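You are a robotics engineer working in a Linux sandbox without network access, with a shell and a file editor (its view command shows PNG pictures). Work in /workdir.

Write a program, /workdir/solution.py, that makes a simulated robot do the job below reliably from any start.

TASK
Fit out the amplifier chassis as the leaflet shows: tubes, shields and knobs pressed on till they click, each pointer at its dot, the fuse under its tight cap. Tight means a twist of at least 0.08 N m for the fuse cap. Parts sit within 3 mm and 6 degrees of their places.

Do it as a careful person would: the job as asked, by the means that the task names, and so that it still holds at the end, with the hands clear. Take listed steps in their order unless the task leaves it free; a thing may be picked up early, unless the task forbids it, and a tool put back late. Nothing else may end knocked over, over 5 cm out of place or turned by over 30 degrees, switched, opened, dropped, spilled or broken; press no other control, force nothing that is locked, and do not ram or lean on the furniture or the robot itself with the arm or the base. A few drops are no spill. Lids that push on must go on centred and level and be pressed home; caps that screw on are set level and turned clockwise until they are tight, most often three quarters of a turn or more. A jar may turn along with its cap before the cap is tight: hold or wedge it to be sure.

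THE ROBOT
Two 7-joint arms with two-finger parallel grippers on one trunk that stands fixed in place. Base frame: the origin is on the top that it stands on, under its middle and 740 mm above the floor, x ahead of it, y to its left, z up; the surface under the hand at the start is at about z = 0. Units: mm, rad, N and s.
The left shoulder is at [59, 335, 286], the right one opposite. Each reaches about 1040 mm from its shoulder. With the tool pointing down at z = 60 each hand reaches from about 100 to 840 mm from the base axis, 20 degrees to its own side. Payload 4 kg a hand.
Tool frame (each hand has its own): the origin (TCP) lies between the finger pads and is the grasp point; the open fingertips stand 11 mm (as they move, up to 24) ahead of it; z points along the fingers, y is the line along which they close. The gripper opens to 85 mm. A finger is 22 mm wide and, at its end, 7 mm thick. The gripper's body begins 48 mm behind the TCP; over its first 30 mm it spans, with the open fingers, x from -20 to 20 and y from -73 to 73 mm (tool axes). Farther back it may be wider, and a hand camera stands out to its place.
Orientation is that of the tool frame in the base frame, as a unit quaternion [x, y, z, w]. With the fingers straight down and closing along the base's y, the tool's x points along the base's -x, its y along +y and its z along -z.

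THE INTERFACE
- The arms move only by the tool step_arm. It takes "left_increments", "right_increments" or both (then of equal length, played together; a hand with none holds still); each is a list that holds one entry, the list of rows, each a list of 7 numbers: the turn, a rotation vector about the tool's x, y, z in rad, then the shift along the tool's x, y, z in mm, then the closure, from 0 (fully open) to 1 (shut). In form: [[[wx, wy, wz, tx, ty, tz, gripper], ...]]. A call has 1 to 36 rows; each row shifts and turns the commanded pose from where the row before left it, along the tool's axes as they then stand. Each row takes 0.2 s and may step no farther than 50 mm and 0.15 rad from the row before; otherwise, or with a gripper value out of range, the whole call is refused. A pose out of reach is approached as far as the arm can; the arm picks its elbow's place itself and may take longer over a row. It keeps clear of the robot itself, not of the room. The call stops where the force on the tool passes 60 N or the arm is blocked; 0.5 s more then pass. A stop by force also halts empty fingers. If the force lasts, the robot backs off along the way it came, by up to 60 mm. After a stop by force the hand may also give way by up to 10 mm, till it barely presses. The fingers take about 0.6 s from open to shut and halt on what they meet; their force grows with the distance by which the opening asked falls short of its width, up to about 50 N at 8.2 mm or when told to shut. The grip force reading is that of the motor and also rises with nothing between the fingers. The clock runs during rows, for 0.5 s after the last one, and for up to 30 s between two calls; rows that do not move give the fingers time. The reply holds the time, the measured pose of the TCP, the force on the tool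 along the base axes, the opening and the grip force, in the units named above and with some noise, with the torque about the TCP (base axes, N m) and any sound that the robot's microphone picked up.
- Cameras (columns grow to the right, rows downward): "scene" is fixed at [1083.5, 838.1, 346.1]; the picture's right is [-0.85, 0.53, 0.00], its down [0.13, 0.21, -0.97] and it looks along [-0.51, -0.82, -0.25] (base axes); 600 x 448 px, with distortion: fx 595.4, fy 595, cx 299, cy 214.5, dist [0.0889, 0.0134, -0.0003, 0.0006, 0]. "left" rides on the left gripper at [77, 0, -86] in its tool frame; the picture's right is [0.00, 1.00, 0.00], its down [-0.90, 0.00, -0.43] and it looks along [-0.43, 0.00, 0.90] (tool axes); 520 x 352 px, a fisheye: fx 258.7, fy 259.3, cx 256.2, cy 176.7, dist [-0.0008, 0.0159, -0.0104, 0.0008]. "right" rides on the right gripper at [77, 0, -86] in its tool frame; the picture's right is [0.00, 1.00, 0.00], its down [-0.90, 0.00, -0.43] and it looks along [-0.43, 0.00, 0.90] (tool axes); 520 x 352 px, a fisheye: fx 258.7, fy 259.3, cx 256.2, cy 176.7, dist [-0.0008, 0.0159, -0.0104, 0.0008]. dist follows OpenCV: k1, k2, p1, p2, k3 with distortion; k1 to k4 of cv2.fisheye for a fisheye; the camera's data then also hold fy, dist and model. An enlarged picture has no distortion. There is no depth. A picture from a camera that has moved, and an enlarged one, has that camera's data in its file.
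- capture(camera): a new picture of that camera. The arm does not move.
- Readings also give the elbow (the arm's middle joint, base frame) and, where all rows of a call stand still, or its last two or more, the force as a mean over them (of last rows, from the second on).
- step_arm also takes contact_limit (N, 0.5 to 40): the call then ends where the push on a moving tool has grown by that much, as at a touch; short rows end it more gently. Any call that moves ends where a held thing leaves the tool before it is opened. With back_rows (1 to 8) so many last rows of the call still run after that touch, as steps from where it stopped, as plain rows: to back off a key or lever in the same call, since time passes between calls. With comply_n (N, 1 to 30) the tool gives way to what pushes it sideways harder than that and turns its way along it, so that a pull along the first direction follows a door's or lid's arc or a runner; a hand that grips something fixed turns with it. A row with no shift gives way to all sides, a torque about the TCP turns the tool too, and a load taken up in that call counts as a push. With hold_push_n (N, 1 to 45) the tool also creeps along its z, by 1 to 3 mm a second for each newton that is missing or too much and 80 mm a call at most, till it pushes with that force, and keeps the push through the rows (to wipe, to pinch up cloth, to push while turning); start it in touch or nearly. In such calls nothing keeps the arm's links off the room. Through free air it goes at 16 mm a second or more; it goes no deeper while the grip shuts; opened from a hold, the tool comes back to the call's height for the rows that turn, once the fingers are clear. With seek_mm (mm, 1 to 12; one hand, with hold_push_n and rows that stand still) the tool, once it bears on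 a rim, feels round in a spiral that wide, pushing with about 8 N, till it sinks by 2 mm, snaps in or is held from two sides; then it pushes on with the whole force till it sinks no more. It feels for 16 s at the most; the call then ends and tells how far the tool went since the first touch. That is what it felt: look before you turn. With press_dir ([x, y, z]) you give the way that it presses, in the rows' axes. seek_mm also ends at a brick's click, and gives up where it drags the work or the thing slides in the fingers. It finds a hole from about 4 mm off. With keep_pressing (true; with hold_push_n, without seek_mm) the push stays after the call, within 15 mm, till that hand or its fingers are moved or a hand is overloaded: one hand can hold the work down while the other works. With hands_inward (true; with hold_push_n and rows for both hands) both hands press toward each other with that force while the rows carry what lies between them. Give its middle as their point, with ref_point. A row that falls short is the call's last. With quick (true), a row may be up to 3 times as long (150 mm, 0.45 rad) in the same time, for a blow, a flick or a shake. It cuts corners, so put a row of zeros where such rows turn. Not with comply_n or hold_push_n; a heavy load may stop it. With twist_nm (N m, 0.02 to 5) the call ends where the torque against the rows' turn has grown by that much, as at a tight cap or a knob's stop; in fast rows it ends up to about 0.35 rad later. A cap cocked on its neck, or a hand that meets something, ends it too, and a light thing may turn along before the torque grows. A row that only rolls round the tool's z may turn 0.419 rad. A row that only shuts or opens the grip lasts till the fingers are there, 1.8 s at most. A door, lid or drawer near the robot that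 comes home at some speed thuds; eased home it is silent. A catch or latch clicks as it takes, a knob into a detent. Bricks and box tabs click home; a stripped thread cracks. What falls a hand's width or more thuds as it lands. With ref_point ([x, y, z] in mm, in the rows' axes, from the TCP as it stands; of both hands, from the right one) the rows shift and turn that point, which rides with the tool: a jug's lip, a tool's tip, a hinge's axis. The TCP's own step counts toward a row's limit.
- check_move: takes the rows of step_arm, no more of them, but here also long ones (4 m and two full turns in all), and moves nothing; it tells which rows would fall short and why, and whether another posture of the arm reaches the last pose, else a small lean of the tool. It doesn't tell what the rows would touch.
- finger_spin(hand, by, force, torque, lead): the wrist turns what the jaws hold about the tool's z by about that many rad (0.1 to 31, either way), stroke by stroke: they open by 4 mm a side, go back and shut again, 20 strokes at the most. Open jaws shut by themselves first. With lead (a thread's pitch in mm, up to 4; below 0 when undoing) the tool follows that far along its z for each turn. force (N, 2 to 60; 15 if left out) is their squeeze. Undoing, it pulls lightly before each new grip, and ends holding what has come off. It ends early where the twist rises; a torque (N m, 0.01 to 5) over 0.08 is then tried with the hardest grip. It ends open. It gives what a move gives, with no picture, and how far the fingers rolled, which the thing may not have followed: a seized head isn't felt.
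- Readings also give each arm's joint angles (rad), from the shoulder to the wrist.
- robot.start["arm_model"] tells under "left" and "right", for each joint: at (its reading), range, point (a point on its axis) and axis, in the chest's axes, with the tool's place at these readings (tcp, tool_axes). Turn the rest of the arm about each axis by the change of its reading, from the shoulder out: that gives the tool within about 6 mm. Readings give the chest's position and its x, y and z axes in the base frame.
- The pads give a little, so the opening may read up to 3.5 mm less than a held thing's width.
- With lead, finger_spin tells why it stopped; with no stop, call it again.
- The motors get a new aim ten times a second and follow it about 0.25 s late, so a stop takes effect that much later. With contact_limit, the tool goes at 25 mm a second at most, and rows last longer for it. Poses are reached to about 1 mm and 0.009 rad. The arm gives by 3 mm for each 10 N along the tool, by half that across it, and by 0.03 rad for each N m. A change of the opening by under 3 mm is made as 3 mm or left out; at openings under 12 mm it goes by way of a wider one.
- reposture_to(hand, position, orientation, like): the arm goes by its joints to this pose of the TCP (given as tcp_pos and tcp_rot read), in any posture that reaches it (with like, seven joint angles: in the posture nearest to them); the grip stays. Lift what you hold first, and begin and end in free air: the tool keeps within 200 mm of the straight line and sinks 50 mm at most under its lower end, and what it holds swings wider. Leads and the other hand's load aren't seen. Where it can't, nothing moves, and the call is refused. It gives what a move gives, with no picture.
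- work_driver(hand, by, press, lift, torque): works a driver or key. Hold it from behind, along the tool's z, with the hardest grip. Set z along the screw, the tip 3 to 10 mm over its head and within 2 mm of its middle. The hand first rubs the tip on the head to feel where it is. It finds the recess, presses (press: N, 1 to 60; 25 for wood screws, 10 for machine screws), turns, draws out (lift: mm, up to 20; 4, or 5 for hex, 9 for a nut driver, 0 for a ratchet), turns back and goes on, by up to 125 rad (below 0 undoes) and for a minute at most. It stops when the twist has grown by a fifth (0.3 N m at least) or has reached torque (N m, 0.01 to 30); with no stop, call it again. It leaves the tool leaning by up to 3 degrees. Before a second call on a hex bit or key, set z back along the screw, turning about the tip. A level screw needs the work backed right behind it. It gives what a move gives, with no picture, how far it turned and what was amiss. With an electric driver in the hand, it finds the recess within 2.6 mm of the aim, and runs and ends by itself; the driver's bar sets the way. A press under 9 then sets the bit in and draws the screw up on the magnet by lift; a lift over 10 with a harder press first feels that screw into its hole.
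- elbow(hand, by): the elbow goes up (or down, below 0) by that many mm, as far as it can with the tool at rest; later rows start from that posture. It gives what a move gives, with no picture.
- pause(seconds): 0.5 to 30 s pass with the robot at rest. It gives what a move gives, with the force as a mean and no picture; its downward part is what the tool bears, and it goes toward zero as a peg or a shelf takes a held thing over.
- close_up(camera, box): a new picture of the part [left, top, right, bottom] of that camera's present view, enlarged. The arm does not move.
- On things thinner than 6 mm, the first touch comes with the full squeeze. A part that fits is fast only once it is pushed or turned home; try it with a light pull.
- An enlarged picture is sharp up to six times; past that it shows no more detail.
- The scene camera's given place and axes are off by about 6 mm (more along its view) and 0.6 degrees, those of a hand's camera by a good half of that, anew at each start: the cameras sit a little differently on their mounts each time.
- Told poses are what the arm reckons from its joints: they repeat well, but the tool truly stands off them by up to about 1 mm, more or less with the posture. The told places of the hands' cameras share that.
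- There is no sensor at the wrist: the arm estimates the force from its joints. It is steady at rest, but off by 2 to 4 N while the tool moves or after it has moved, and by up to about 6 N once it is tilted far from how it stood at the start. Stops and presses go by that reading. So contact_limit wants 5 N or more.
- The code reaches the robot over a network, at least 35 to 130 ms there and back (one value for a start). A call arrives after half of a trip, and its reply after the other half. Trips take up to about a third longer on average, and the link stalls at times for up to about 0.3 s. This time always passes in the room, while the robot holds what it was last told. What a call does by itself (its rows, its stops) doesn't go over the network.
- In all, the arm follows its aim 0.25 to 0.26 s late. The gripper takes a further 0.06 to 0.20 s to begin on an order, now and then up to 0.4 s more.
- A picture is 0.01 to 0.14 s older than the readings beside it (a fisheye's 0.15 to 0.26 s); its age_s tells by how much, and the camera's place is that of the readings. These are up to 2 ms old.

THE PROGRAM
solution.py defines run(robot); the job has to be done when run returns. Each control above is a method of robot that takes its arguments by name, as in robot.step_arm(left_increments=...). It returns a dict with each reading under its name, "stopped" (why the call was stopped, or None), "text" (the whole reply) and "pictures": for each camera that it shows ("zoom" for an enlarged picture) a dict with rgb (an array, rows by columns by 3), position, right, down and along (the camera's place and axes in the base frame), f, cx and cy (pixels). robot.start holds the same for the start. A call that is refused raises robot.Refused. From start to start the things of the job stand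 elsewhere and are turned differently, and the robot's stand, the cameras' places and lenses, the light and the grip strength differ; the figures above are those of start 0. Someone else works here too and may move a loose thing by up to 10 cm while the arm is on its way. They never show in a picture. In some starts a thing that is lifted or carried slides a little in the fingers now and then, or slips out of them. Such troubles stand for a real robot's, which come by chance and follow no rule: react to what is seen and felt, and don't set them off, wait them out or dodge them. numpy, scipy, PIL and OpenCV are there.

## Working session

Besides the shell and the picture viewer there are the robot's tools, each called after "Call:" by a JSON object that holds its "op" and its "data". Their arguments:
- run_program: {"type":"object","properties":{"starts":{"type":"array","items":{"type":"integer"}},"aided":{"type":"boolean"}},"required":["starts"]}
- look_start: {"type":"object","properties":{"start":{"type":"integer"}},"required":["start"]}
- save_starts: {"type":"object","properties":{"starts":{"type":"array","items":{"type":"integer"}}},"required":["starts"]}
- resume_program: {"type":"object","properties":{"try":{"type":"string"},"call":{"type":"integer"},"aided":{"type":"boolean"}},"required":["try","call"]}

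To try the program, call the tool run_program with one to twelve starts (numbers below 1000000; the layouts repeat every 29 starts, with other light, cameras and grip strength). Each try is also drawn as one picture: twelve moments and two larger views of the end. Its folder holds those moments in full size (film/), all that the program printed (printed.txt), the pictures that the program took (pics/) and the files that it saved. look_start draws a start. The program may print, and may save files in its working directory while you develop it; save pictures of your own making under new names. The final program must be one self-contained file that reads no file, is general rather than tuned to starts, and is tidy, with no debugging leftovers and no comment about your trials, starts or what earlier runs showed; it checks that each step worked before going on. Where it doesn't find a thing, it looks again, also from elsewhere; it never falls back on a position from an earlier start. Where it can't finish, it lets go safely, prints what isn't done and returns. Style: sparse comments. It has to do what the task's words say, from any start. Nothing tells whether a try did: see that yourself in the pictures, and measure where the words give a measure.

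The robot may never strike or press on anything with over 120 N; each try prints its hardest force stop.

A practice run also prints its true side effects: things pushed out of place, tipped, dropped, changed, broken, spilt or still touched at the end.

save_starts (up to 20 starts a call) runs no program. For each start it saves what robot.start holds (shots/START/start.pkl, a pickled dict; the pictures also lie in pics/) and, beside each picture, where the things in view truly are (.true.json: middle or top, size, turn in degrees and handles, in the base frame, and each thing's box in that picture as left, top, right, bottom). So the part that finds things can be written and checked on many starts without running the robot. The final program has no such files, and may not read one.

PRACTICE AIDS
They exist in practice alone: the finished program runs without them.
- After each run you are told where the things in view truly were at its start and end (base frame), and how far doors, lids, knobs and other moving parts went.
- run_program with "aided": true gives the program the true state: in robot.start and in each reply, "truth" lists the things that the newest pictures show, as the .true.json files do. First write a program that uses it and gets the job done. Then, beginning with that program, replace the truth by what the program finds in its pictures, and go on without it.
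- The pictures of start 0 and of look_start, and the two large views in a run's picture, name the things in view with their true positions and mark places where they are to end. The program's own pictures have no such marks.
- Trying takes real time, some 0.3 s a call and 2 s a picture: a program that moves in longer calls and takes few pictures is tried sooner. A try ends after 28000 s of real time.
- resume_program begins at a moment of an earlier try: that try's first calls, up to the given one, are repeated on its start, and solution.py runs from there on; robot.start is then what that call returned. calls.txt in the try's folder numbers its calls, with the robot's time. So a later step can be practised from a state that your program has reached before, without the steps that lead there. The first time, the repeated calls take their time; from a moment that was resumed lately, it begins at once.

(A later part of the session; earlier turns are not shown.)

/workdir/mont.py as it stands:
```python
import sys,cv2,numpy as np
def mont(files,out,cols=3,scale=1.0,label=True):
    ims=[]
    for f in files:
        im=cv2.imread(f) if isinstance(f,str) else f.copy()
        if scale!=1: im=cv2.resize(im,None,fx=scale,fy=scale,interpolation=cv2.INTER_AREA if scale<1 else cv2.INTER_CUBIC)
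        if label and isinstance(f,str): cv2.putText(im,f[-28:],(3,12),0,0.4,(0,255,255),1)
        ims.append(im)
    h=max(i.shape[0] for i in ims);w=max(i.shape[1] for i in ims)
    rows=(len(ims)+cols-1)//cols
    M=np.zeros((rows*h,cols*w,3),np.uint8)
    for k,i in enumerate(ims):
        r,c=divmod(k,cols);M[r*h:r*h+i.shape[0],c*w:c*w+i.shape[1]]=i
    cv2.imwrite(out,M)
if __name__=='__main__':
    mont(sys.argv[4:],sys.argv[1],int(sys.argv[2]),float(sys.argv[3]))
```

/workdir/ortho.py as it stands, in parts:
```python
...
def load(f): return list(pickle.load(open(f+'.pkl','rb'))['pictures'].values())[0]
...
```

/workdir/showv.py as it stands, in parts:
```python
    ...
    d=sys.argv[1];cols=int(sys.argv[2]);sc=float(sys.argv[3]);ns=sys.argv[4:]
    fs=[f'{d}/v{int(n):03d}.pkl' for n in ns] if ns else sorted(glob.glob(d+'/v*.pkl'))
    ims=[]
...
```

Call:
{"op": "run_program", "data": {"starts": [0,1,2,3,4,5,6,7,8,9,10,11], "aided": true}}

```text
start 0: the program ran to its end; ended at 57 s after 39 calls; force stops 0; side effects: none; picture: runs/012_start0/film.png
truly, at the start (base frame, mm): amplifier chassis middle [650.0, 20.0, 58.0], turned 90.0 degrees; cartridge fuse middle [780.0, -250.0, 22.0], turned 94.0 degrees; rectifier tube middle [676.0, -287.0, 48.0], turned 94.0 degrees; power tube middle [598.0, -337.0, 16.0], turned 10.0 degrees; power tube middle [528.0, -212.0, 16.0], turned -38.0 degrees; preamp tube middle [634.0, -436.0, 11.0], turned -4.0 degrees; preamp tube middle [740.0, -282.0, 41.0], turned 94.0 degrees; preamp tube middle [737.0, -224.0, 41.0], turned 94.0 degrees; tube shield middle [598.0, 308.0, 15.0], turned 10.0 degrees; tube shield middle [480.0, 364.0, 15.0], turned 76.0 degrees; tube shield middle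 [619.0, 379.0, 15.0], turned 113.0 degrees; fuse cap middle [749.0, 384.0, 12.0], turned 29.0 degrees; red pointer knob middle [671.0, 302.0, 9.0], turned 108.0 degrees; black pointer knob middle [725.0, 329.0, 9.0], turned 171.0 degrees; black pointer knob middle [517.0, 433.0, 9.0], turned 12.0 degrees; cream pointer knob middle [658.0, 241.0, 9.0], turned -25.0 degrees
truly, at the end (base frame, mm): amplifier chassis middle [650.0, 20.0, 58.0], turned 90.0 degrees; cartridge fuse middle [780.0, -250.0, 22.0], turned 94.0 degrees; rectifier tube middle [676.0, -287.0, 48.0], turned 94.0 degrees; power tube middle [598.0, -337.0, 16.0], turned 10.0 degrees; power tube middle [528.0, -212.0, 16.0], turned -38.0 degrees; preamp tube middle [634.0, -436.0, 11.0], turned -4.0 degrees; preamp tube middle [740.0, -282.0, 41.0], turned 94.0 degrees; preamp tube middle [737.0, -224.0, 41.0], turned 94.0 degrees; tube shield middle [598.0, 308.0, 15.0], turned 10.0 degrees; tube shield middle [480.0, 364.0, 15.0], turned 76.0 degrees; tube shield middle [619.0, 379.0, 15.0], turned 113.0 degrees; fuse cap middle [749.0, 384.0, 12.0], turned 29.0 degrees; red pointer knob middle [671.0, 302.0, 9.0], turned 108.0 degrees; black pointer knob middle [725.0, 329.0, 9.0], turned 171.0 degrees; black pointer knob middle [517.0, 433.0, 9.0], turned 12.0 degrees; cream pointer knob middle [658.0, 241.0, 9.0], turned -25.0 degrees
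chassis 0.7466909 [645.   22.4   0. ] 0.0
chassis 0.7313503 [645.  21.   0.] 0.0
[646.61039494  21.3343877   -3.28138157] -0.3513381493249346 0.9896103896103896

start 1: the program ran to its end; ended at 50 s after 38 calls; force stops 0; side effects: none; picture: runs/012_start1/film.png
truly, at the start (base frame, mm): amplifier chassis middle [634.0, 459.0, 58.0], turned 90.0 degrees; cartridge fuse middle [737.0, 203.0, 22.0], turned 96.0 degrees; rectifier tube middle [634.0, 163.0, 48.0], turned 96.0 degrees; power tube middle [502.0, 68.0, 16.0], turned -156.0 degrees; power tube middle [628.0, 220.0, 54.0], turned 96.0 degrees; preamp tube middle [619.0, 21.0, 11.0], turned -158.0 degrees; preamp tube middle [699.0, 170.0, 41.0], turned 96.0 degrees; preamp tube middle [693.0, 227.0, 41.0], turned 96.0 degrees; tube shield middle [556.0, 687.0, 15.0], turned -124.0 degrees; tube shield middle [527.0, 779.0, 15.0], turned 15.0 degrees; tube shield middle [349.0, 778.0, 15.0], turned -7.0 degrees; fuse cap middle [733.0, 760.0, 12.0], turned -108.0 degrees; red pointer knob middle [663.0, 771.0, 9.0], turned 106.0 degrees; black pointer knob middle [750.0, 694.0, 9.0], turned 127.0 degrees; black pointer knob middle [535.0, 850.0, 9.0], turned 156.0 degrees; cream pointer knob middle [670.0, 685.0, 9.0], turned -31.0 degrees
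truly, at the end (base frame, mm): amplifier chassis middle [634.0, 459.0, 58.0], turned 90.0 degrees; cartridge fuse middle [737.0, 203.0, 22.0], turned 96.0 degrees; rectifier tube middle [634.0, 163.0, 48.0], turned 96.0 degrees; power tube middle [502.0, 68.0, 16.0], turned -156.0 degrees; power tube middle [628.0, 220.0, 54.0], turned 96.0 degrees; preamp tube middle [619.0, 21.0, 11.0], turned -158.0 degrees; preamp tube middle [699.0, 170.0, 41.0], turned 96.0 degrees; preamp tube middle [693.0, 227.0, 41.0], turned 96.0 degrees; tube shield middle [556.0, 687.0, 15.0], turned -124.0 degrees; tube shield middle [527.0, 779.0, 15.0], turned 15.0 degrees; tube shield middle [349.0, 778.0, 15.0], turned -7.0 degrees; fuse cap middle [733.0, 760.0, 12.0], turned -108.0 degrees; red pointer knob middle [663.0, 771.0, 9.0], turned 106.0 degrees; black pointer knob middle [750.0, 694.0, 9.0], turned 127.0 degrees; black pointer knob middle [535.0, 850.0, 9.0], turned 156.0 degrees; cream pointer knob middle [670.0, 685.0, 9.0], turned -31.0 degrees
chassis 0.69906414 [635.  454.9   0. ] 0.0
chassis 0.7226463 [632.5 454.9   0. ] 0.0
[633.98665171 454.46182839  -2.27652928] -0.46767280525618754 0.9923469387755102

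start 2: the program ran to its end; ended at 59 s after 39 calls; force stops 0; side effects: none; picture: runs/012_start2/film.png
truly, at the start (base frame, mm): amplifier chassis middle [670.0, 44.0, 58.0], turned 101.0 degrees; rectifier tube middle [640.0, -258.0, 48.0], turned 82.0 degrees; power tube middle [552.0, -398.0, 16.0], turned 167.0 degrees; power tube middle [558.0, -263.0, 16.0], turned 21.0 degrees; preamp tube middle [645.0, -428.0, 11.0], turned 106.0 degrees; preamp tube middle [705.0, -267.0, 41.0], turned 82.0 degrees; preamp tube middle [713.0, -209.0, 41.0], turned 82.0 degrees; tube shield middle [598.0, 289.0, 15.0], turned -14.0 degrees; tube shield middle [496.0, 363.0, 15.0], turned -94.0 degrees; tube shield middle [582.0, 404.0, 15.0], turned -17.0 degrees; fuse cap middle [804.0, 390.0, 12.0], turned -57.0 degrees; red pointer knob middle [586.0, 346.0, 9.0], turned 28.0 degrees; black pointer knob middle [770.0, 275.0, 9.0], turned -149.0 degrees; black pointer knob middle [719.0, 394.0, 9.0], turned 174.0 degrees; cream pointer knob middle [686.0, 275.0, 9.0], turned 73.0 degrees; amplifier leaflet middle [416.0, 60.0, 133.0], turned 92.0 degrees
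truly, at the end (base frame, mm): amplifier chassis middle [670.0, 44.0, 58.0], turned 101.0 degrees; cartridge fuse middle [750.0, -244.0, 22.0], turned 82.0 degrees; rectifier tube middle [640.0, -258.0, 48.0], turned 82.0 degrees; power tube middle [552.0, -398.0, 16.0], turned 167.0 degrees; power tube middle [558.0, -263.0, 16.0], turned 21.0 degrees; preamp tube middle [645.0, -428.0, 11.0], turned 106.0 degrees; preamp tube middle [705.0, -267.0, 41.0], turned 82.0 degrees; preamp tube middle [713.0, -209.0, 41.0], turned 82.0 degrees; tube shield middle [598.0, 289.0, 15.0], turned -14.0 degrees; tube shield middle [496.0, 363.0, 15.0], turned -94.0 degrees; tube shield middle [582.0, 404.0, 15.0], turned -17.0 degrees; fuse cap middle [804.0, 390.0, 12.0], turned -57.0 degrees; red pointer knob middle [586.0, 346.0, 9.0], turned 28.0 degrees; black pointer knob middle [770.0, 275.0, 9.0], turned -149.0 degrees; black pointer knob middle [719.0, 394.0, 9.0], turned 174.0 degrees; cream pointer knob middle [686.0, 275.0, 9.0], turned 73.0 degrees
chassis 0.7704048 [672.5  40.    0. ] 12.499999999999998
chassis 0.73855114 [672.5  43.6   0. ] 10.999999999999998
[672.11550715  42.50778326   4.24768251] 11.251518397092859 0.9894459102902374

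start 3: the program ran to its end; ended at 51 s after 38 calls; force stops 0; side effects: none; picture: runs/012_start3/film.png
truly, at the start (base frame, mm): amplifier chassis middle [575.0, 520.0, 58.0], turned 83.0 degrees; cartridge fuse middle [672.0, 244.0, 22.0], turned 90.0 degrees; rectifier tube middle [565.0, 215.0, 48.0], turned 90.0 degrees; power tube middle [510.0, 83.0, 16.0], turned -154.0 degrees; power tube middle [460.0, 262.0, 16.0], turned -74.0 degrees; preamp tube middle [602.0, 90.0, 11.0], turned -74.0 degrees; preamp tube middle [630.0, 215.0, 41.0], turned 90.0 degrees; preamp tube middle [630.0, 273.0, 41.0], turned 90.0 degrees; tube shield middle [650.0, 772.0, 32.0], turned 64.0 degrees; tube shield middle [408.0, 829.0, 15.0], turned -14.0 degrees; tube shield middle [498.0, 823.0, 15.0], turned 33.0 degrees; fuse cap middle [745.0, 834.0, 12.0], turned -33.0 degrees; red pointer knob middle [563.0, 850.0, 9.0], turned -33.0 degrees; black pointer knob middle [733.0, 695.0, 9.0], turned 27.0 degrees; black pointer knob middle [745.0, 893.0, 9.0], turned -171.0 degrees; cream pointer knob middle [570.0, 757.0, 9.0], turned 157.0 degrees
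truly, at the end (base frame, mm): amplifier chassis middle [575.0, 520.0, 58.0], turned 83.0 degrees; cartridge fuse middle [672.0, 244.0, 22.0], turned 90.0 degrees; rectifier tube middle [565.0, 215.0, 48.0], turned 90.0 degrees; power tube middle [510.0, 83.0, 16.0], turned -154.0 degrees; power tube middle [460.0, 262.0, 16.0], turned -74.0 degrees; preamp tube middle [602.0, 90.0, 11.0], turned -74.0 degrees; preamp tube middle [630.0, 215.0, 41.0], turned 90.0 degrees; preamp tube middle [630.0, 273.0, 41.0], turned 90.0 degrees; tube shield middle [650.0, 772.0, 32.0], turned 64.0 degrees; tube shield middle [408.0, 829.0, 15.0], turned -14.0 degrees; tube shield middle [498.0, 823.0, 15.0], turned 33.0 degrees; fuse cap middle [745.0, 834.0, 12.0], turned -33.0 degrees; red pointer knob middle [563.0, 850.0, 9.0], turned -33.0 degrees; black pointer knob middle [733.0, 695.0, 9.0], turned 27.0 degrees; black pointer knob middle [745.0, 893.0, 9.0], turned -171.0 degrees; cream pointer knob middle [570.0, 757.0, 9.0], turned 157.0 degrees
chassis 0.46516865 [582.5 526.6   0. ] -6.500000000000026
chassis 0.6898998 [577.5 529.9   0. ] -6.500000000000026
[578.73752343 528.21880947  -5.00296037] -6.530345872373448 0.9712793733681462

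start 4: the program ran to its end; ended at 53 s after 39 calls; force stops 0; side effects: none; picture: runs/012_start4/film.png
truly, at the start (base frame, mm): amplifier chassis middle [700.0, 70.0, 58.0], turned 90.0 degrees; cartridge fuse middle [772.0, -206.0, 22.0], turned 90.0 degrees; rectifier tube middle [665.0, -235.0, 48.0], turned 90.0 degrees; power tube middle [669.0, -369.0, 16.0], turned -13.0 degrees; power tube middle [608.0, -169.0, 16.0], turned 18.0 degrees; preamp tube middle [730.0, -293.0, 41.0], turned 90.0 degrees; preamp tube middle [730.0, -235.0, 41.0], turned 90.0 degrees; preamp tube middle [703.0, -138.0, 11.0], turned 93.0 degrees; tube shield middle [749.0, 295.0, 15.0], turned -62.0 degrees; tube shield middle [572.0, 348.0, 32.0], turned 98.0 degrees; tube shield middle [530.0, 451.0, 32.0], turned 55.0 degrees; fuse cap middle [819.0, 324.0, 12.0], turned 71.0 degrees; red pointer knob middle [695.0, 379.0, 9.0], turned 114.0 degrees; black pointer knob middle [830.0, 274.0, 9.0], turned 82.0 degrees; black pointer knob middle [753.0, 370.0, 9.0], turned -163.0 degrees; cream pointer knob middle [647.0, 295.0, 9.0], turned -117.0 degrees
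truly, at the end (base frame, mm): amplifier chassis middle [700.0, 70.0, 58.0], turned 90.0 degrees; cartridge fuse middle [772.0, -206.0, 22.0], turned 90.0 degrees; rectifier tube middle [665.0, -235.0, 48.0], turned 90.0 degrees; power tube middle [669.0, -369.0, 16.0], turned -13.0 degrees; power tube middle [608.0, -169.0, 16.0], turned 18.0 degrees; preamp tube middle [730.0, -293.0, 41.0], turned 90.0 degrees; preamp tube middle [730.0, -235.0, 41.0], turned 90.0 degrees; preamp tube middle [703.0, -138.0, 11.0], turned 93.0 degrees; tube shield middle [749.0, 295.0, 15.0], turned -62.0 degrees; tube shield middle [572.0, 348.0, 32.0], turned 98.0 degrees; tube shield middle [530.0, 451.0, 32.0], turned 55.0 degrees; fuse cap middle [819.0, 324.0, 12.0], turned 71.0 degrees; red pointer knob middle [695.0, 379.0, 9.0], turned 114.0 degrees; black pointer knob middle [830.0, 274.0, 9.0], turned 82.0 degrees; black pointer knob middle [753.0, 370.0, 9.0], turned -163.0 degrees; cream pointer knob middle [647.0, 295.0, 9.0], turned -117.0 degrees
chassis 0.7871866 [697.5  75.4   0. ] 0.0
chassis 0.7198153 [697.5  74.6   0. ] 0.0
[698.87060984  74.48096329  -2.95429158] 0.02665110392874761 0.8746803069053708

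start 5: the program ran to its end; ended at 55 s after 39 calls; force stops 0; side effects: none; picture: runs/012_start5/film.png
truly, at the start (base frame, mm): amplifier chassis middle [650.0, 20.0, 58.0], turned 90.0 degrees; cartridge fuse middle [722.0, -256.0, 22.0], turned 90.0 degrees; rectifier tube middle [615.0, -285.0, 48.0], turned 90.0 degrees; power tube middle [656.0, -431.0, 16.0], turned -93.0 degrees; power tube middle [558.0, -230.0, 16.0], turned -20.0 degrees; preamp tube middle [710.0, -408.0, 11.0], turned 103.0 degrees; preamp tube middle [680.0, -285.0, 41.0], turned 90.0 degrees; preamp tube middle [695.0, -184.0, 11.0], turned 77.0 degrees; tube shield middle [561.0, 261.0, 15.0], turned -93.0 degrees; tube shield middle [712.0, 278.0, 32.0], turned 112.0 degrees; tube shield middle [425.0, 329.0, 15.0], turned 25.0 degrees; fuse cap middle [725.0, 410.0, 12.0], turned -163.0 degrees; red pointer knob middle [718.0, 340.0, 9.0], turned -177.0 degrees; black pointer knob middle [767.0, 281.0, 9.0], turned 15.0 degrees; black pointer knob middle [530.0, 385.0, 9.0], turned 14.0 degrees; cream pointer knob middle [637.0, 275.0, 9.0], turned 30.0 degrees
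truly, at the end (base frame, mm): amplifier chassis middle [650.0, 20.0, 58.0], turned 90.0 degrees; cartridge fuse middle [722.0, -256.0, 22.0], turned 90.0 degrees; rectifier tube middle [615.0, -285.0, 48.0], turned 90.0 degrees; power tube middle [656.0, -431.0, 16.0], turned -93.0 degrees; power tube middle [558.0, -230.0, 16.0], turned -20.0 degrees; preamp tube middle [710.0, -408.0, 11.0], turned 103.0 degrees; preamp tube middle [680.0, -285.0, 41.0], turned 90.0 degrees; preamp tube middle [695.0, -184.0, 11.0], turned 77.0 degrees; tube shield middle [561.0, 261.0, 15.0], turned -93.0 degrees; tube shield middle [712.0, 278.0, 32.0], turned 112.0 degrees; tube shield middle [425.0, 329.0, 15.0], turned 25.0 degrees; fuse cap middle [725.0, 410.0, 12.0], turned -163.0 degrees; red pointer knob middle [718.0, 340.0, 9.0], turned -177.0 degrees; black pointer knob middle [767.0, 281.0, 9.0], turned 15.0 degrees; black pointer knob middle [530.0, 385.0, 9.0], turned 14.0 degrees; cream pointer knob middle [637.0, 275.0, 9.0], turned 30.0 degrees
chassis 0.70458907 [655.   24.5   0. ] 0.0
chassis 0.71963555 [652.5  20.1   0. ] 0.0
[654.24985848  18.47514372  -3.76722024] -0.12073339368913932 0.7740259740259741

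start 6: the program ran to its end; ended at 51 s after 38 calls; force stops 0; side effects: none; picture: runs/012_start6/film.png
truly, at the start (base frame, mm): amplifier chassis middle [646.0, 416.0, 58.0], turned 90.0 degrees; rectifier tube middle [640.0, 116.0, 48.0], turned 88.0 degrees; power tube middle [564.0, -25.0, 16.0], turned -114.0 degrees; power tube middle [565.0, 157.0, 16.0], turned 7.0 degrees; preamp tube middle [688.0, -39.0, 11.0], turned -120.0 degrees; preamp tube middle [705.0, 115.0, 41.0], turned 88.0 degrees; preamp tube middle [706.0, 173.0, 41.0], turned 88.0 degrees; tube shield middle [572.0, 651.0, 15.0], turned 4.0 degrees; tube shield middle [465.0, 735.0, 15.0], turned 39.0 degrees; tube shield middle [639.0, 766.0, 15.0], turned -173.0 degrees; fuse cap middle [764.0, 803.0, 12.0], turned 80.0 degrees; red pointer knob middle [723.0, 728.0, 9.0], turned -5.0 degrees; black pointer knob middle [774.0, 529.0, 9.0], turned -102.0 degrees; black pointer knob middle [549.0, 725.0, 9.0], turned -108.0 degrees; cream pointer knob middle [626.0, 707.0, 9.0], turned 73.0 degrees; amplifier leaflet middle [407.0, 370.0, 133.0], turned 87.0 degrees
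truly, at the end (base frame, mm): amplifier chassis middle [646.0, 416.0, 58.0], turned 90.0 degrees; cartridge fuse middle [748.0, 142.0, 22.0], turned 88.0 degrees; rectifier tube middle [640.0, 116.0, 48.0], turned 88.0 degrees; power tube middle [564.0, -25.0, 16.0], turned -114.0 degrees; power tube middle [565.0, 157.0, 16.0], turned 7.0 degrees; preamp tube middle [688.0, -39.0, 11.0], turned -120.0 degrees; preamp tube middle [705.0, 115.0, 41.0], turned 88.0 degrees; preamp tube middle [706.0, 173.0, 41.0], turned 88.0 degrees; tube shield middle [572.0, 651.0, 15.0], turned 4.0 degrees; tube shield middle [465.0, 735.0, 15.0], turned 39.0 degrees; tube shield middle [639.0, 766.0, 15.0], turned -173.0 degrees; fuse cap middle [764.0, 803.0, 12.0], turned 80.0 degrees; red pointer knob middle [723.0, 728.0, 9.0], turned -5.0 degrees; black pointer knob middle [774.0, 529.0, 9.0], turned -102.0 degrees; black pointer knob middle [549.0, 725.0, 9.0], turned -108.0 degrees; cream pointer knob middle [626.0, 707.0, 9.0], turned 73.0 degrees
chassis 0.7254758 [645.  421.4   0. ] 0.0
chassis 0.7430375 [645.  419.9   0. ] 0.0
[ 6.46427981e+02  4.18263109e+02 -2.86087988e-01] -0.1102204411317975 0.8112244897959183

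start 7: the program ran to its end; ended at 57 s after 39 calls; force stops 0; side effects: none; picture: runs/012_start7/film.png
truly, at the start (base frame, mm): amplifier chassis middle [745.0, 72.0, 58.0], turned 89.0 degrees; rectifier tube middle [599.0, -290.0, 16.0], turned -51.0 degrees; power tube middle [634.0, -353.0, 16.0], turned 31.0 degrees; power tube middle [603.0, -176.0, 16.0], turned -38.0 degrees; preamp tube middle [700.0, -387.0, 11.0], turned 101.0 degrees; preamp tube middle [763.0, -243.0, 41.0], turned 83.0 degrees; preamp tube middle [770.0, -185.0, 41.0], turned 83.0 degrees; tube shield middle [593.0, 354.0, 15.0], turned 32.0 degrees; tube shield middle [455.0, 386.0, 15.0], turned -176.0 degrees; tube shield middle [522.0, 407.0, 15.0], turned 84.0 degrees; fuse cap middle [794.0, 374.0, 12.0], turned 106.0 degrees; red pointer knob middle [725.0, 360.0, 9.0], turned 111.0 degrees; black pointer knob middle [740.0, 294.0, 9.0], turned 52.0 degrees; black pointer knob middle [697.0, 431.0, 9.0], turned 148.0 degrees; cream pointer knob middle [610.0, 297.0, 9.0], turned -99.0 degrees; amplifier leaflet middle [448.0, 96.0, 133.0], turned 91.0 degrees
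truly, at the end (base frame, mm): amplifier chassis middle [745.0, 72.0, 58.0], turned 89.0 degrees; cartridge fuse middle [808.0, -219.0, 22.0], turned 83.0 degrees; rectifier tube middle [599.0, -290.0, 16.0], turned -51.0 degrees; power tube middle [634.0, -353.0, 16.0], turned 31.0 degrees; power tube middle [603.0, -176.0, 16.0], turned -38.0 degrees; preamp tube middle [700.0, -387.0, 11.0], turned 101.0 degrees; preamp tube middle [763.0, -243.0, 41.0], turned 83.0 degrees; preamp tube middle [770.0, -185.0, 41.0], turned 83.0 degrees; tube shield middle [593.0, 354.0, 15.0], turned 32.0 degrees; tube shield middle [455.0, 386.0, 15.0], turned -176.0 degrees; tube shield middle [522.0, 407.0, 15.0], turned 84.0 degrees; fuse cap middle [794.0, 374.0, 12.0], turned 106.0 degrees; red pointer knob middle [725.0, 360.0, 9.0], turned 111.0 degrees; black pointer knob middle [740.0, 294.0, 9.0], turned 52.0 degrees; black pointer knob middle [697.0, 431.0, 9.0], turned 148.0 degrees; cream pointer knob middle [610.0, 297.0, 9.0], turned -99.0 degrees
chassis 0.7939635 [747.5  72.    0. ] -1.5000000000000002
chassis 0.73166776 [747.5  70.1   0. ] -1.5000000000000002
[746.79384193  69.99143417  -1.08354455] -1.306451612603396 0.969309462915601

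start 8: the program ran to its end; ended at 48 s after 38 calls; force stops 0; side effects: none; picture: runs/012_start8/film.png
truly, at the start (base frame, mm): amplifier chassis middle [643.0, 419.0, 58.0], turned 90.0 degrees; cartridge fuse middle [722.0, 144.0, 22.0], turned 90.0 degrees; rectifier tube middle [516.0, 96.0, 17.0], turned 89.0 degrees; power tube middle [572.0, -5.0, 16.0], turned -35.0 degrees; power tube middle [564.0, 182.0, 16.0], turned 14.0 degrees; preamp tube middle [640.0, -9.0, 11.0], turned 77.0 degrees; preamp tube middle [680.0, 56.0, 41.0], turned -91.0 degrees; tube shield middle [606.0, 668.0, 15.0], turned 81.0 degrees; tube shield middle [509.0, 714.0, 15.0], turned 170.0 degrees; tube shield middle [446.0, 788.0, 15.0], turned -26.0 degrees; fuse cap middle [754.0, 782.0, 12.0], turned -105.0 degrees; red pointer knob middle [702.0, 722.0, 9.0], turned 111.0 degrees; black pointer knob middle [796.0, 697.0, 9.0], turned -78.0 degrees; black pointer knob middle [611.0, 783.0, 9.0], turned 65.0 degrees; cream pointer knob middle [544.0, 661.0, 9.0], turned 81.0 degrees; amplifier leaflet middle [396.0, 470.0, 133.0], turned 90.0 degrees
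truly, at the end (base frame, mm): amplifier chassis middle [643.0, 419.0, 58.0], turned 90.0 degrees; cartridge fuse middle [722.0, 144.0, 22.0], turned 90.0 degrees; rectifier tube middle [516.0, 96.0, 17.0], turned 89.0 degrees; power tube middle [572.0, -5.0, 16.0], turned -35.0 degrees; power tube middle [564.0, 182.0, 16.0], turned 14.0 degrees; preamp tube middle [640.0, -9.0, 11.0], turned 77.0 degrees; preamp tube middle [680.0, 56.0, 41.0], turned -91.0 degrees; preamp tube middle [663.0, 218.0, 11.0], turned 90.0 degrees; tube shield middle [606.0, 668.0, 15.0], turned 81.0 degrees; tube shield middle [509.0, 714.0, 15.0], turned 170.0 degrees; tube shield middle [446.0, 788.0, 15.0], turned -26.0 degrees; fuse cap middle [754.0, 782.0, 12.0], turned -105.0 degrees; red pointer knob middle [702.0, 722.0, 9.0], turned 111.0 degrees; black pointer knob middle [796.0, 697.0, 9.0], turned -78.0 degrees; black pointer knob middle [611.0, 783.0, 9.0], turned 65.0 degrees; cream pointer knob middle [544.0, 661.0, 9.0], turned 81.0 degrees
chassis 0.69460917 [647.5 426.    0. ] -1.5000000000000002
chassis 0.7379559 [645.  423.8   0. ] 0.0
[645.41394308 423.66241873   2.78800839] -0.5546810765403967 0.9846938775510204

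start 9: the program ran to its end; ended at 50 s after 38 calls; force stops 0; side effects: none; picture: runs/012_start9/film.png
truly, at the start (base frame, mm): amplifier chassis middle [650.0, 356.0, 58.0], turned 89.0 degrees; cartridge fuse middle [732.0, 91.0, 22.0], turned 87.0 degrees; rectifier tube middle [624.0, 69.0, 48.0], turned 87.0 degrees; power tube middle [632.0, -73.0, 16.0], turned -158.0 degrees; power tube middle [627.0, 127.0, 54.0], turned 87.0 degrees; preamp tube middle [694.0, -35.0, 11.0], turned -11.0 degrees; preamp tube middle [689.0, 65.0, 41.0], turned 87.0 degrees; preamp tube middle [692.0, 123.0, 41.0], turned 87.0 degrees; tube shield middle [582.0, 612.0, 32.0], turned 73.0 degrees; tube shield middle [591.0, 676.0, 32.0], turned 112.0 degrees; tube shield middle [429.0, 773.0, 15.0], turned 46.0 degrees; fuse cap middle [744.0, 688.0, 12.0], turned -147.0 degrees; red pointer knob middle [681.0, 697.0, 9.0], turned 146.0 degrees; black pointer knob middle [806.0, 626.0, 9.0], turned -176.0 degrees; black pointer knob middle [518.0, 666.0, 9.0], turned -175.0 degrees; cream pointer knob middle [646.0, 572.0, 9.0], turned -69.0 degrees
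truly, at the end (base frame, mm): amplifier chassis middle [650.0, 356.0, 58.0], turned 89.0 degrees; cartridge fuse middle [732.0, 91.0, 22.0], turned 87.0 degrees; rectifier tube middle [624.0, 69.0, 48.0], turned 87.0 degrees; power tube middle [632.0, -73.0, 16.0], turned -158.0 degrees; power tube middle [627.0, 127.0, 54.0], turned 87.0 degrees; preamp tube middle [694.0, -35.0, 11.0], turned -11.0 degrees; preamp tube middle [689.0, 65.0, 41.0], turned 87.0 degrees; preamp tube middle [692.0, 123.0, 41.0], turned 87.0 degrees; tube shield middle [582.0, 612.0, 32.0], turned 73.0 degrees; tube shield middle [591.0, 676.0, 32.0], turned 112.0 degrees; tube shield middle [429.0, 773.0, 15.0], turned 46.0 degrees; fuse cap middle [744.0, 688.0, 12.0], turned -147.0 degrees; red pointer knob middle [681.0, 697.0, 9.0], turned 146.0 degrees; black pointer knob middle [806.0, 626.0, 9.0], turned -176.0 degrees; black pointer knob middle [518.0, 666.0, 9.0], turned -175.0 degrees; cream pointer knob middle [646.0, 572.0, 9.0], turned -69.0 degrees
chassis 0.7416968 [650.  357.6   0. ] 0.0
chassis 0.72831047 [650.  354.8   0. ] 0.0
[651.35404618 355.69908012   5.83736481] -0.22123309469011843 0.9948979591836735

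start 10: the program ran to its end; ended at 57 s after 39 calls; force stops 0; side effects: none; picture: runs/012_start10/film.png
truly, at the start (base frame, mm): amplifier chassis middle [616.0, 24.0, 58.0], turned 88.0 degrees; cartridge fuse middle [740.0, -264.0, 22.0], turned 91.0 degrees; rectifier tube middle [634.0, -295.0, 48.0], turned 91.0 degrees; power tube middle [635.0, -353.0, 54.0], turned 91.0 degrees; power tube middle [560.0, -217.0, 16.0], turned 2.0 degrees; preamp tube middle [693.0, -435.0, 11.0], turned -129.0 degrees; preamp tube middle [699.0, -293.0, 41.0], turned 91.0 degrees; preamp tube middle [698.0, -235.0, 41.0], turned 91.0 degrees; tube shield middle [534.0, 272.0, 15.0], turned 105.0 degrees; tube shield middle [569.0, 350.0, 15.0], turned 124.0 degrees; tube shield middle [456.0, 360.0, 15.0], turned -81.0 degrees; fuse cap middle [682.0, 386.0, 12.0], turned 24.0 degrees; red pointer knob middle [691.0, 324.0, 9.0], turned 132.0 degrees; black pointer knob middle [798.0, 228.0, 9.0], turned -31.0 degrees; black pointer knob middle [754.0, 309.0, 9.0], turned 26.0 degrees; cream pointer knob middle [617.0, 277.0, 9.0], turned 66.0 degrees
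truly, at the end (base frame, mm): amplifier chassis middle [616.0, 24.0, 58.0], turned 88.0 degrees; cartridge fuse middle [740.0, -264.0, 22.0], turned 91.0 degrees; rectifier tube middle [634.0, -295.0, 48.0], turned 91.0 degrees; power tube middle [635.0, -353.0, 54.0], turned 91.0 degrees; power tube middle [560.0, -217.0, 16.0], turned 2.0 degrees; preamp tube middle [693.0, -435.0, 11.0], turned -129.0 degrees; preamp tube middle [699.0, -293.0, 41.0], turned 91.0 degrees; preamp tube middle [698.0, -235.0, 41.0], turned 91.0 degrees; tube shield middle [534.0, 272.0, 15.0], turned 105.0 degrees; tube shield middle [569.0, 350.0, 15.0], turned 124.0 degrees; tube shield middle [456.0, 360.0, 15.0], turned -81.0 degrees; fuse cap middle [682.0, 386.0, 12.0], turned 24.0 degrees; red pointer knob middle [691.0, 324.0, 9.0], turned 132.0 degrees; black pointer knob middle [798.0, 228.0, 9.0], turned -31.0 degrees; black pointer knob middle [754.0, 309.0, 9.0], turned 26.0 degrees; cream pointer knob middle [617.0, 277.0, 9.0], turned 66.0 degrees
chassis 0.61256975 [620.   33.8   0. ] -1.5000000000000002
chassis 0.7069453 [620.   26.3   0. ] -1.5000000000000002
[620.69379572  25.46764712  -7.22590437] -2.0227050665768025 0.9870466321243523

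start 11: the program ran to its end; ended at 57 s after 39 calls; force stops 0; side effects: none; picture: runs/012_start11/film.png
truly, at the start (base frame, mm): amplifier chassis middle [700.0, 70.0, 58.0], turned 90.0 degrees; cartridge fuse middle [772.0, -206.0, 22.0], turned 90.0 degrees; rectifier tube middle [601.0, -268.0, 16.0], turned -103.0 degrees; power tube middle [688.0, -393.0, 16.0], turned -113.0 degrees; power tube middle [559.0, -196.0, 16.0], turned -88.0 degrees; preamp tube middle [709.0, -340.0, 11.0], turned -157.0 degrees; preamp tube middle [730.0, -235.0, 41.0], turned 90.0 degrees; preamp tube middle [746.0, -135.0, 11.0], turned -178.0 degrees; tube shield middle [636.0, 344.0, 15.0], turned 39.0 degrees; tube shield middle [509.0, 369.0, 15.0], turned -171.0 degrees; tube shield middle [505.0, 448.0, 15.0], turned 161.0 degrees; fuse cap middle [780.0, 346.0, 12.0], turned 137.0 degrees; red pointer knob middle [778.0, 402.0, 9.0], turned 159.0 degrees; black pointer knob middle [843.0, 222.0, 9.0], turned 70.0 degrees; black pointer knob middle [734.0, 449.0, 9.0], turned -90.0 degrees; cream pointer knob middle [707.0, 320.0, 9.0], turned 156.0 degrees
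truly, at the end (base frame, mm): amplifier chassis middle [700.0, 70.0, 58.0], turned 90.0 degrees; cartridge fuse middle [772.0, -206.0, 22.0], turned 90.0 degrees; rectifier tube middle [601.0, -268.0, 16.0], turned -103.0 degrees; power tube middle [688.0, -393.0, 16.0], turned -113.0 degrees; power tube middle [559.0, -196.0, 16.0], turned -88.0 degrees; preamp tube middle [709.0, -340.0, 11.0], turned -157.0 degrees; preamp tube middle [730.0, -235.0, 41.0], turned 90.0 degrees; preamp tube middle [746.0, -135.0, 11.0], turned -178.0 degrees; tube shield middle [636.0, 344.0, 15.0], turned 39.0 degrees; tube shield middle [509.0, 369.0, 15.0], turned -171.0 degrees; tube shield middle [505.0, 448.0, 15.0], turned 161.0 degrees; fuse cap middle [780.0, 346.0, 12.0], turned 137.0 degrees; red pointer knob middle [778.0, 402.0, 9.0], turned 159.0 degrees; black pointer knob middle [843.0, 222.0, 9.0], turned 70.0 degrees; black pointer knob middle [734.0, 449.0, 9.0], turned -90.0 degrees; cream pointer knob middle [707.0, 320.0, 9.0], turned 156.0 degrees
chassis 0.78885233 [697.5  66.4   0. ] 0.0
chassis 0.7348797 [695.  70.   0.] 0.0
[696.071785    71.13629457   7.35387014] -0.24295123732745957 0.9948186528497409
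```

```bash
cd /workdir && ls runs | tr '\n' ' ' && cat > shown.py <<'E'
import sys,pickle,glob,cv2,numpy as np
from mont import mont
# shown.py runprefix cols scale n starts...
pre=sys.argv[1];cols=int(sys.argv[2]);sc=float(sys.argv[3]);ns=sys.argv[4].split(',')
ims=[]
for s in sys.argv[5:]:
  for n in ns:
    d=sorted(glob.glob(f'runs/{pre}_start{s}'))[-1]
    v=pickle.load(open(f'{d}/v{int(n):03d}.pkl','rb'));im=np.ascontiguousarray(v['pic']['rgb'][...,::-1]);cv2.putText(im,f's{s} v{n}',(3,16),0,0.6,(0,255,255),2);ims.append(im)
mont(ims,'v/m.png',cols,sc)
E
python3 shown.py 012 4 0.9 7,8,9,13 0 3 5 6 8
```

```text
002_start1 004_start8 005_start0 006_start0 007_start0 008_start0 009_start0 010_start0 011_start0 011_start28 012_start0 012_start1 012_start10 012_start11 012_start2 012_start3 012_start4 012_start5 012_start6 012_start7 012_start8 012_start9 
```

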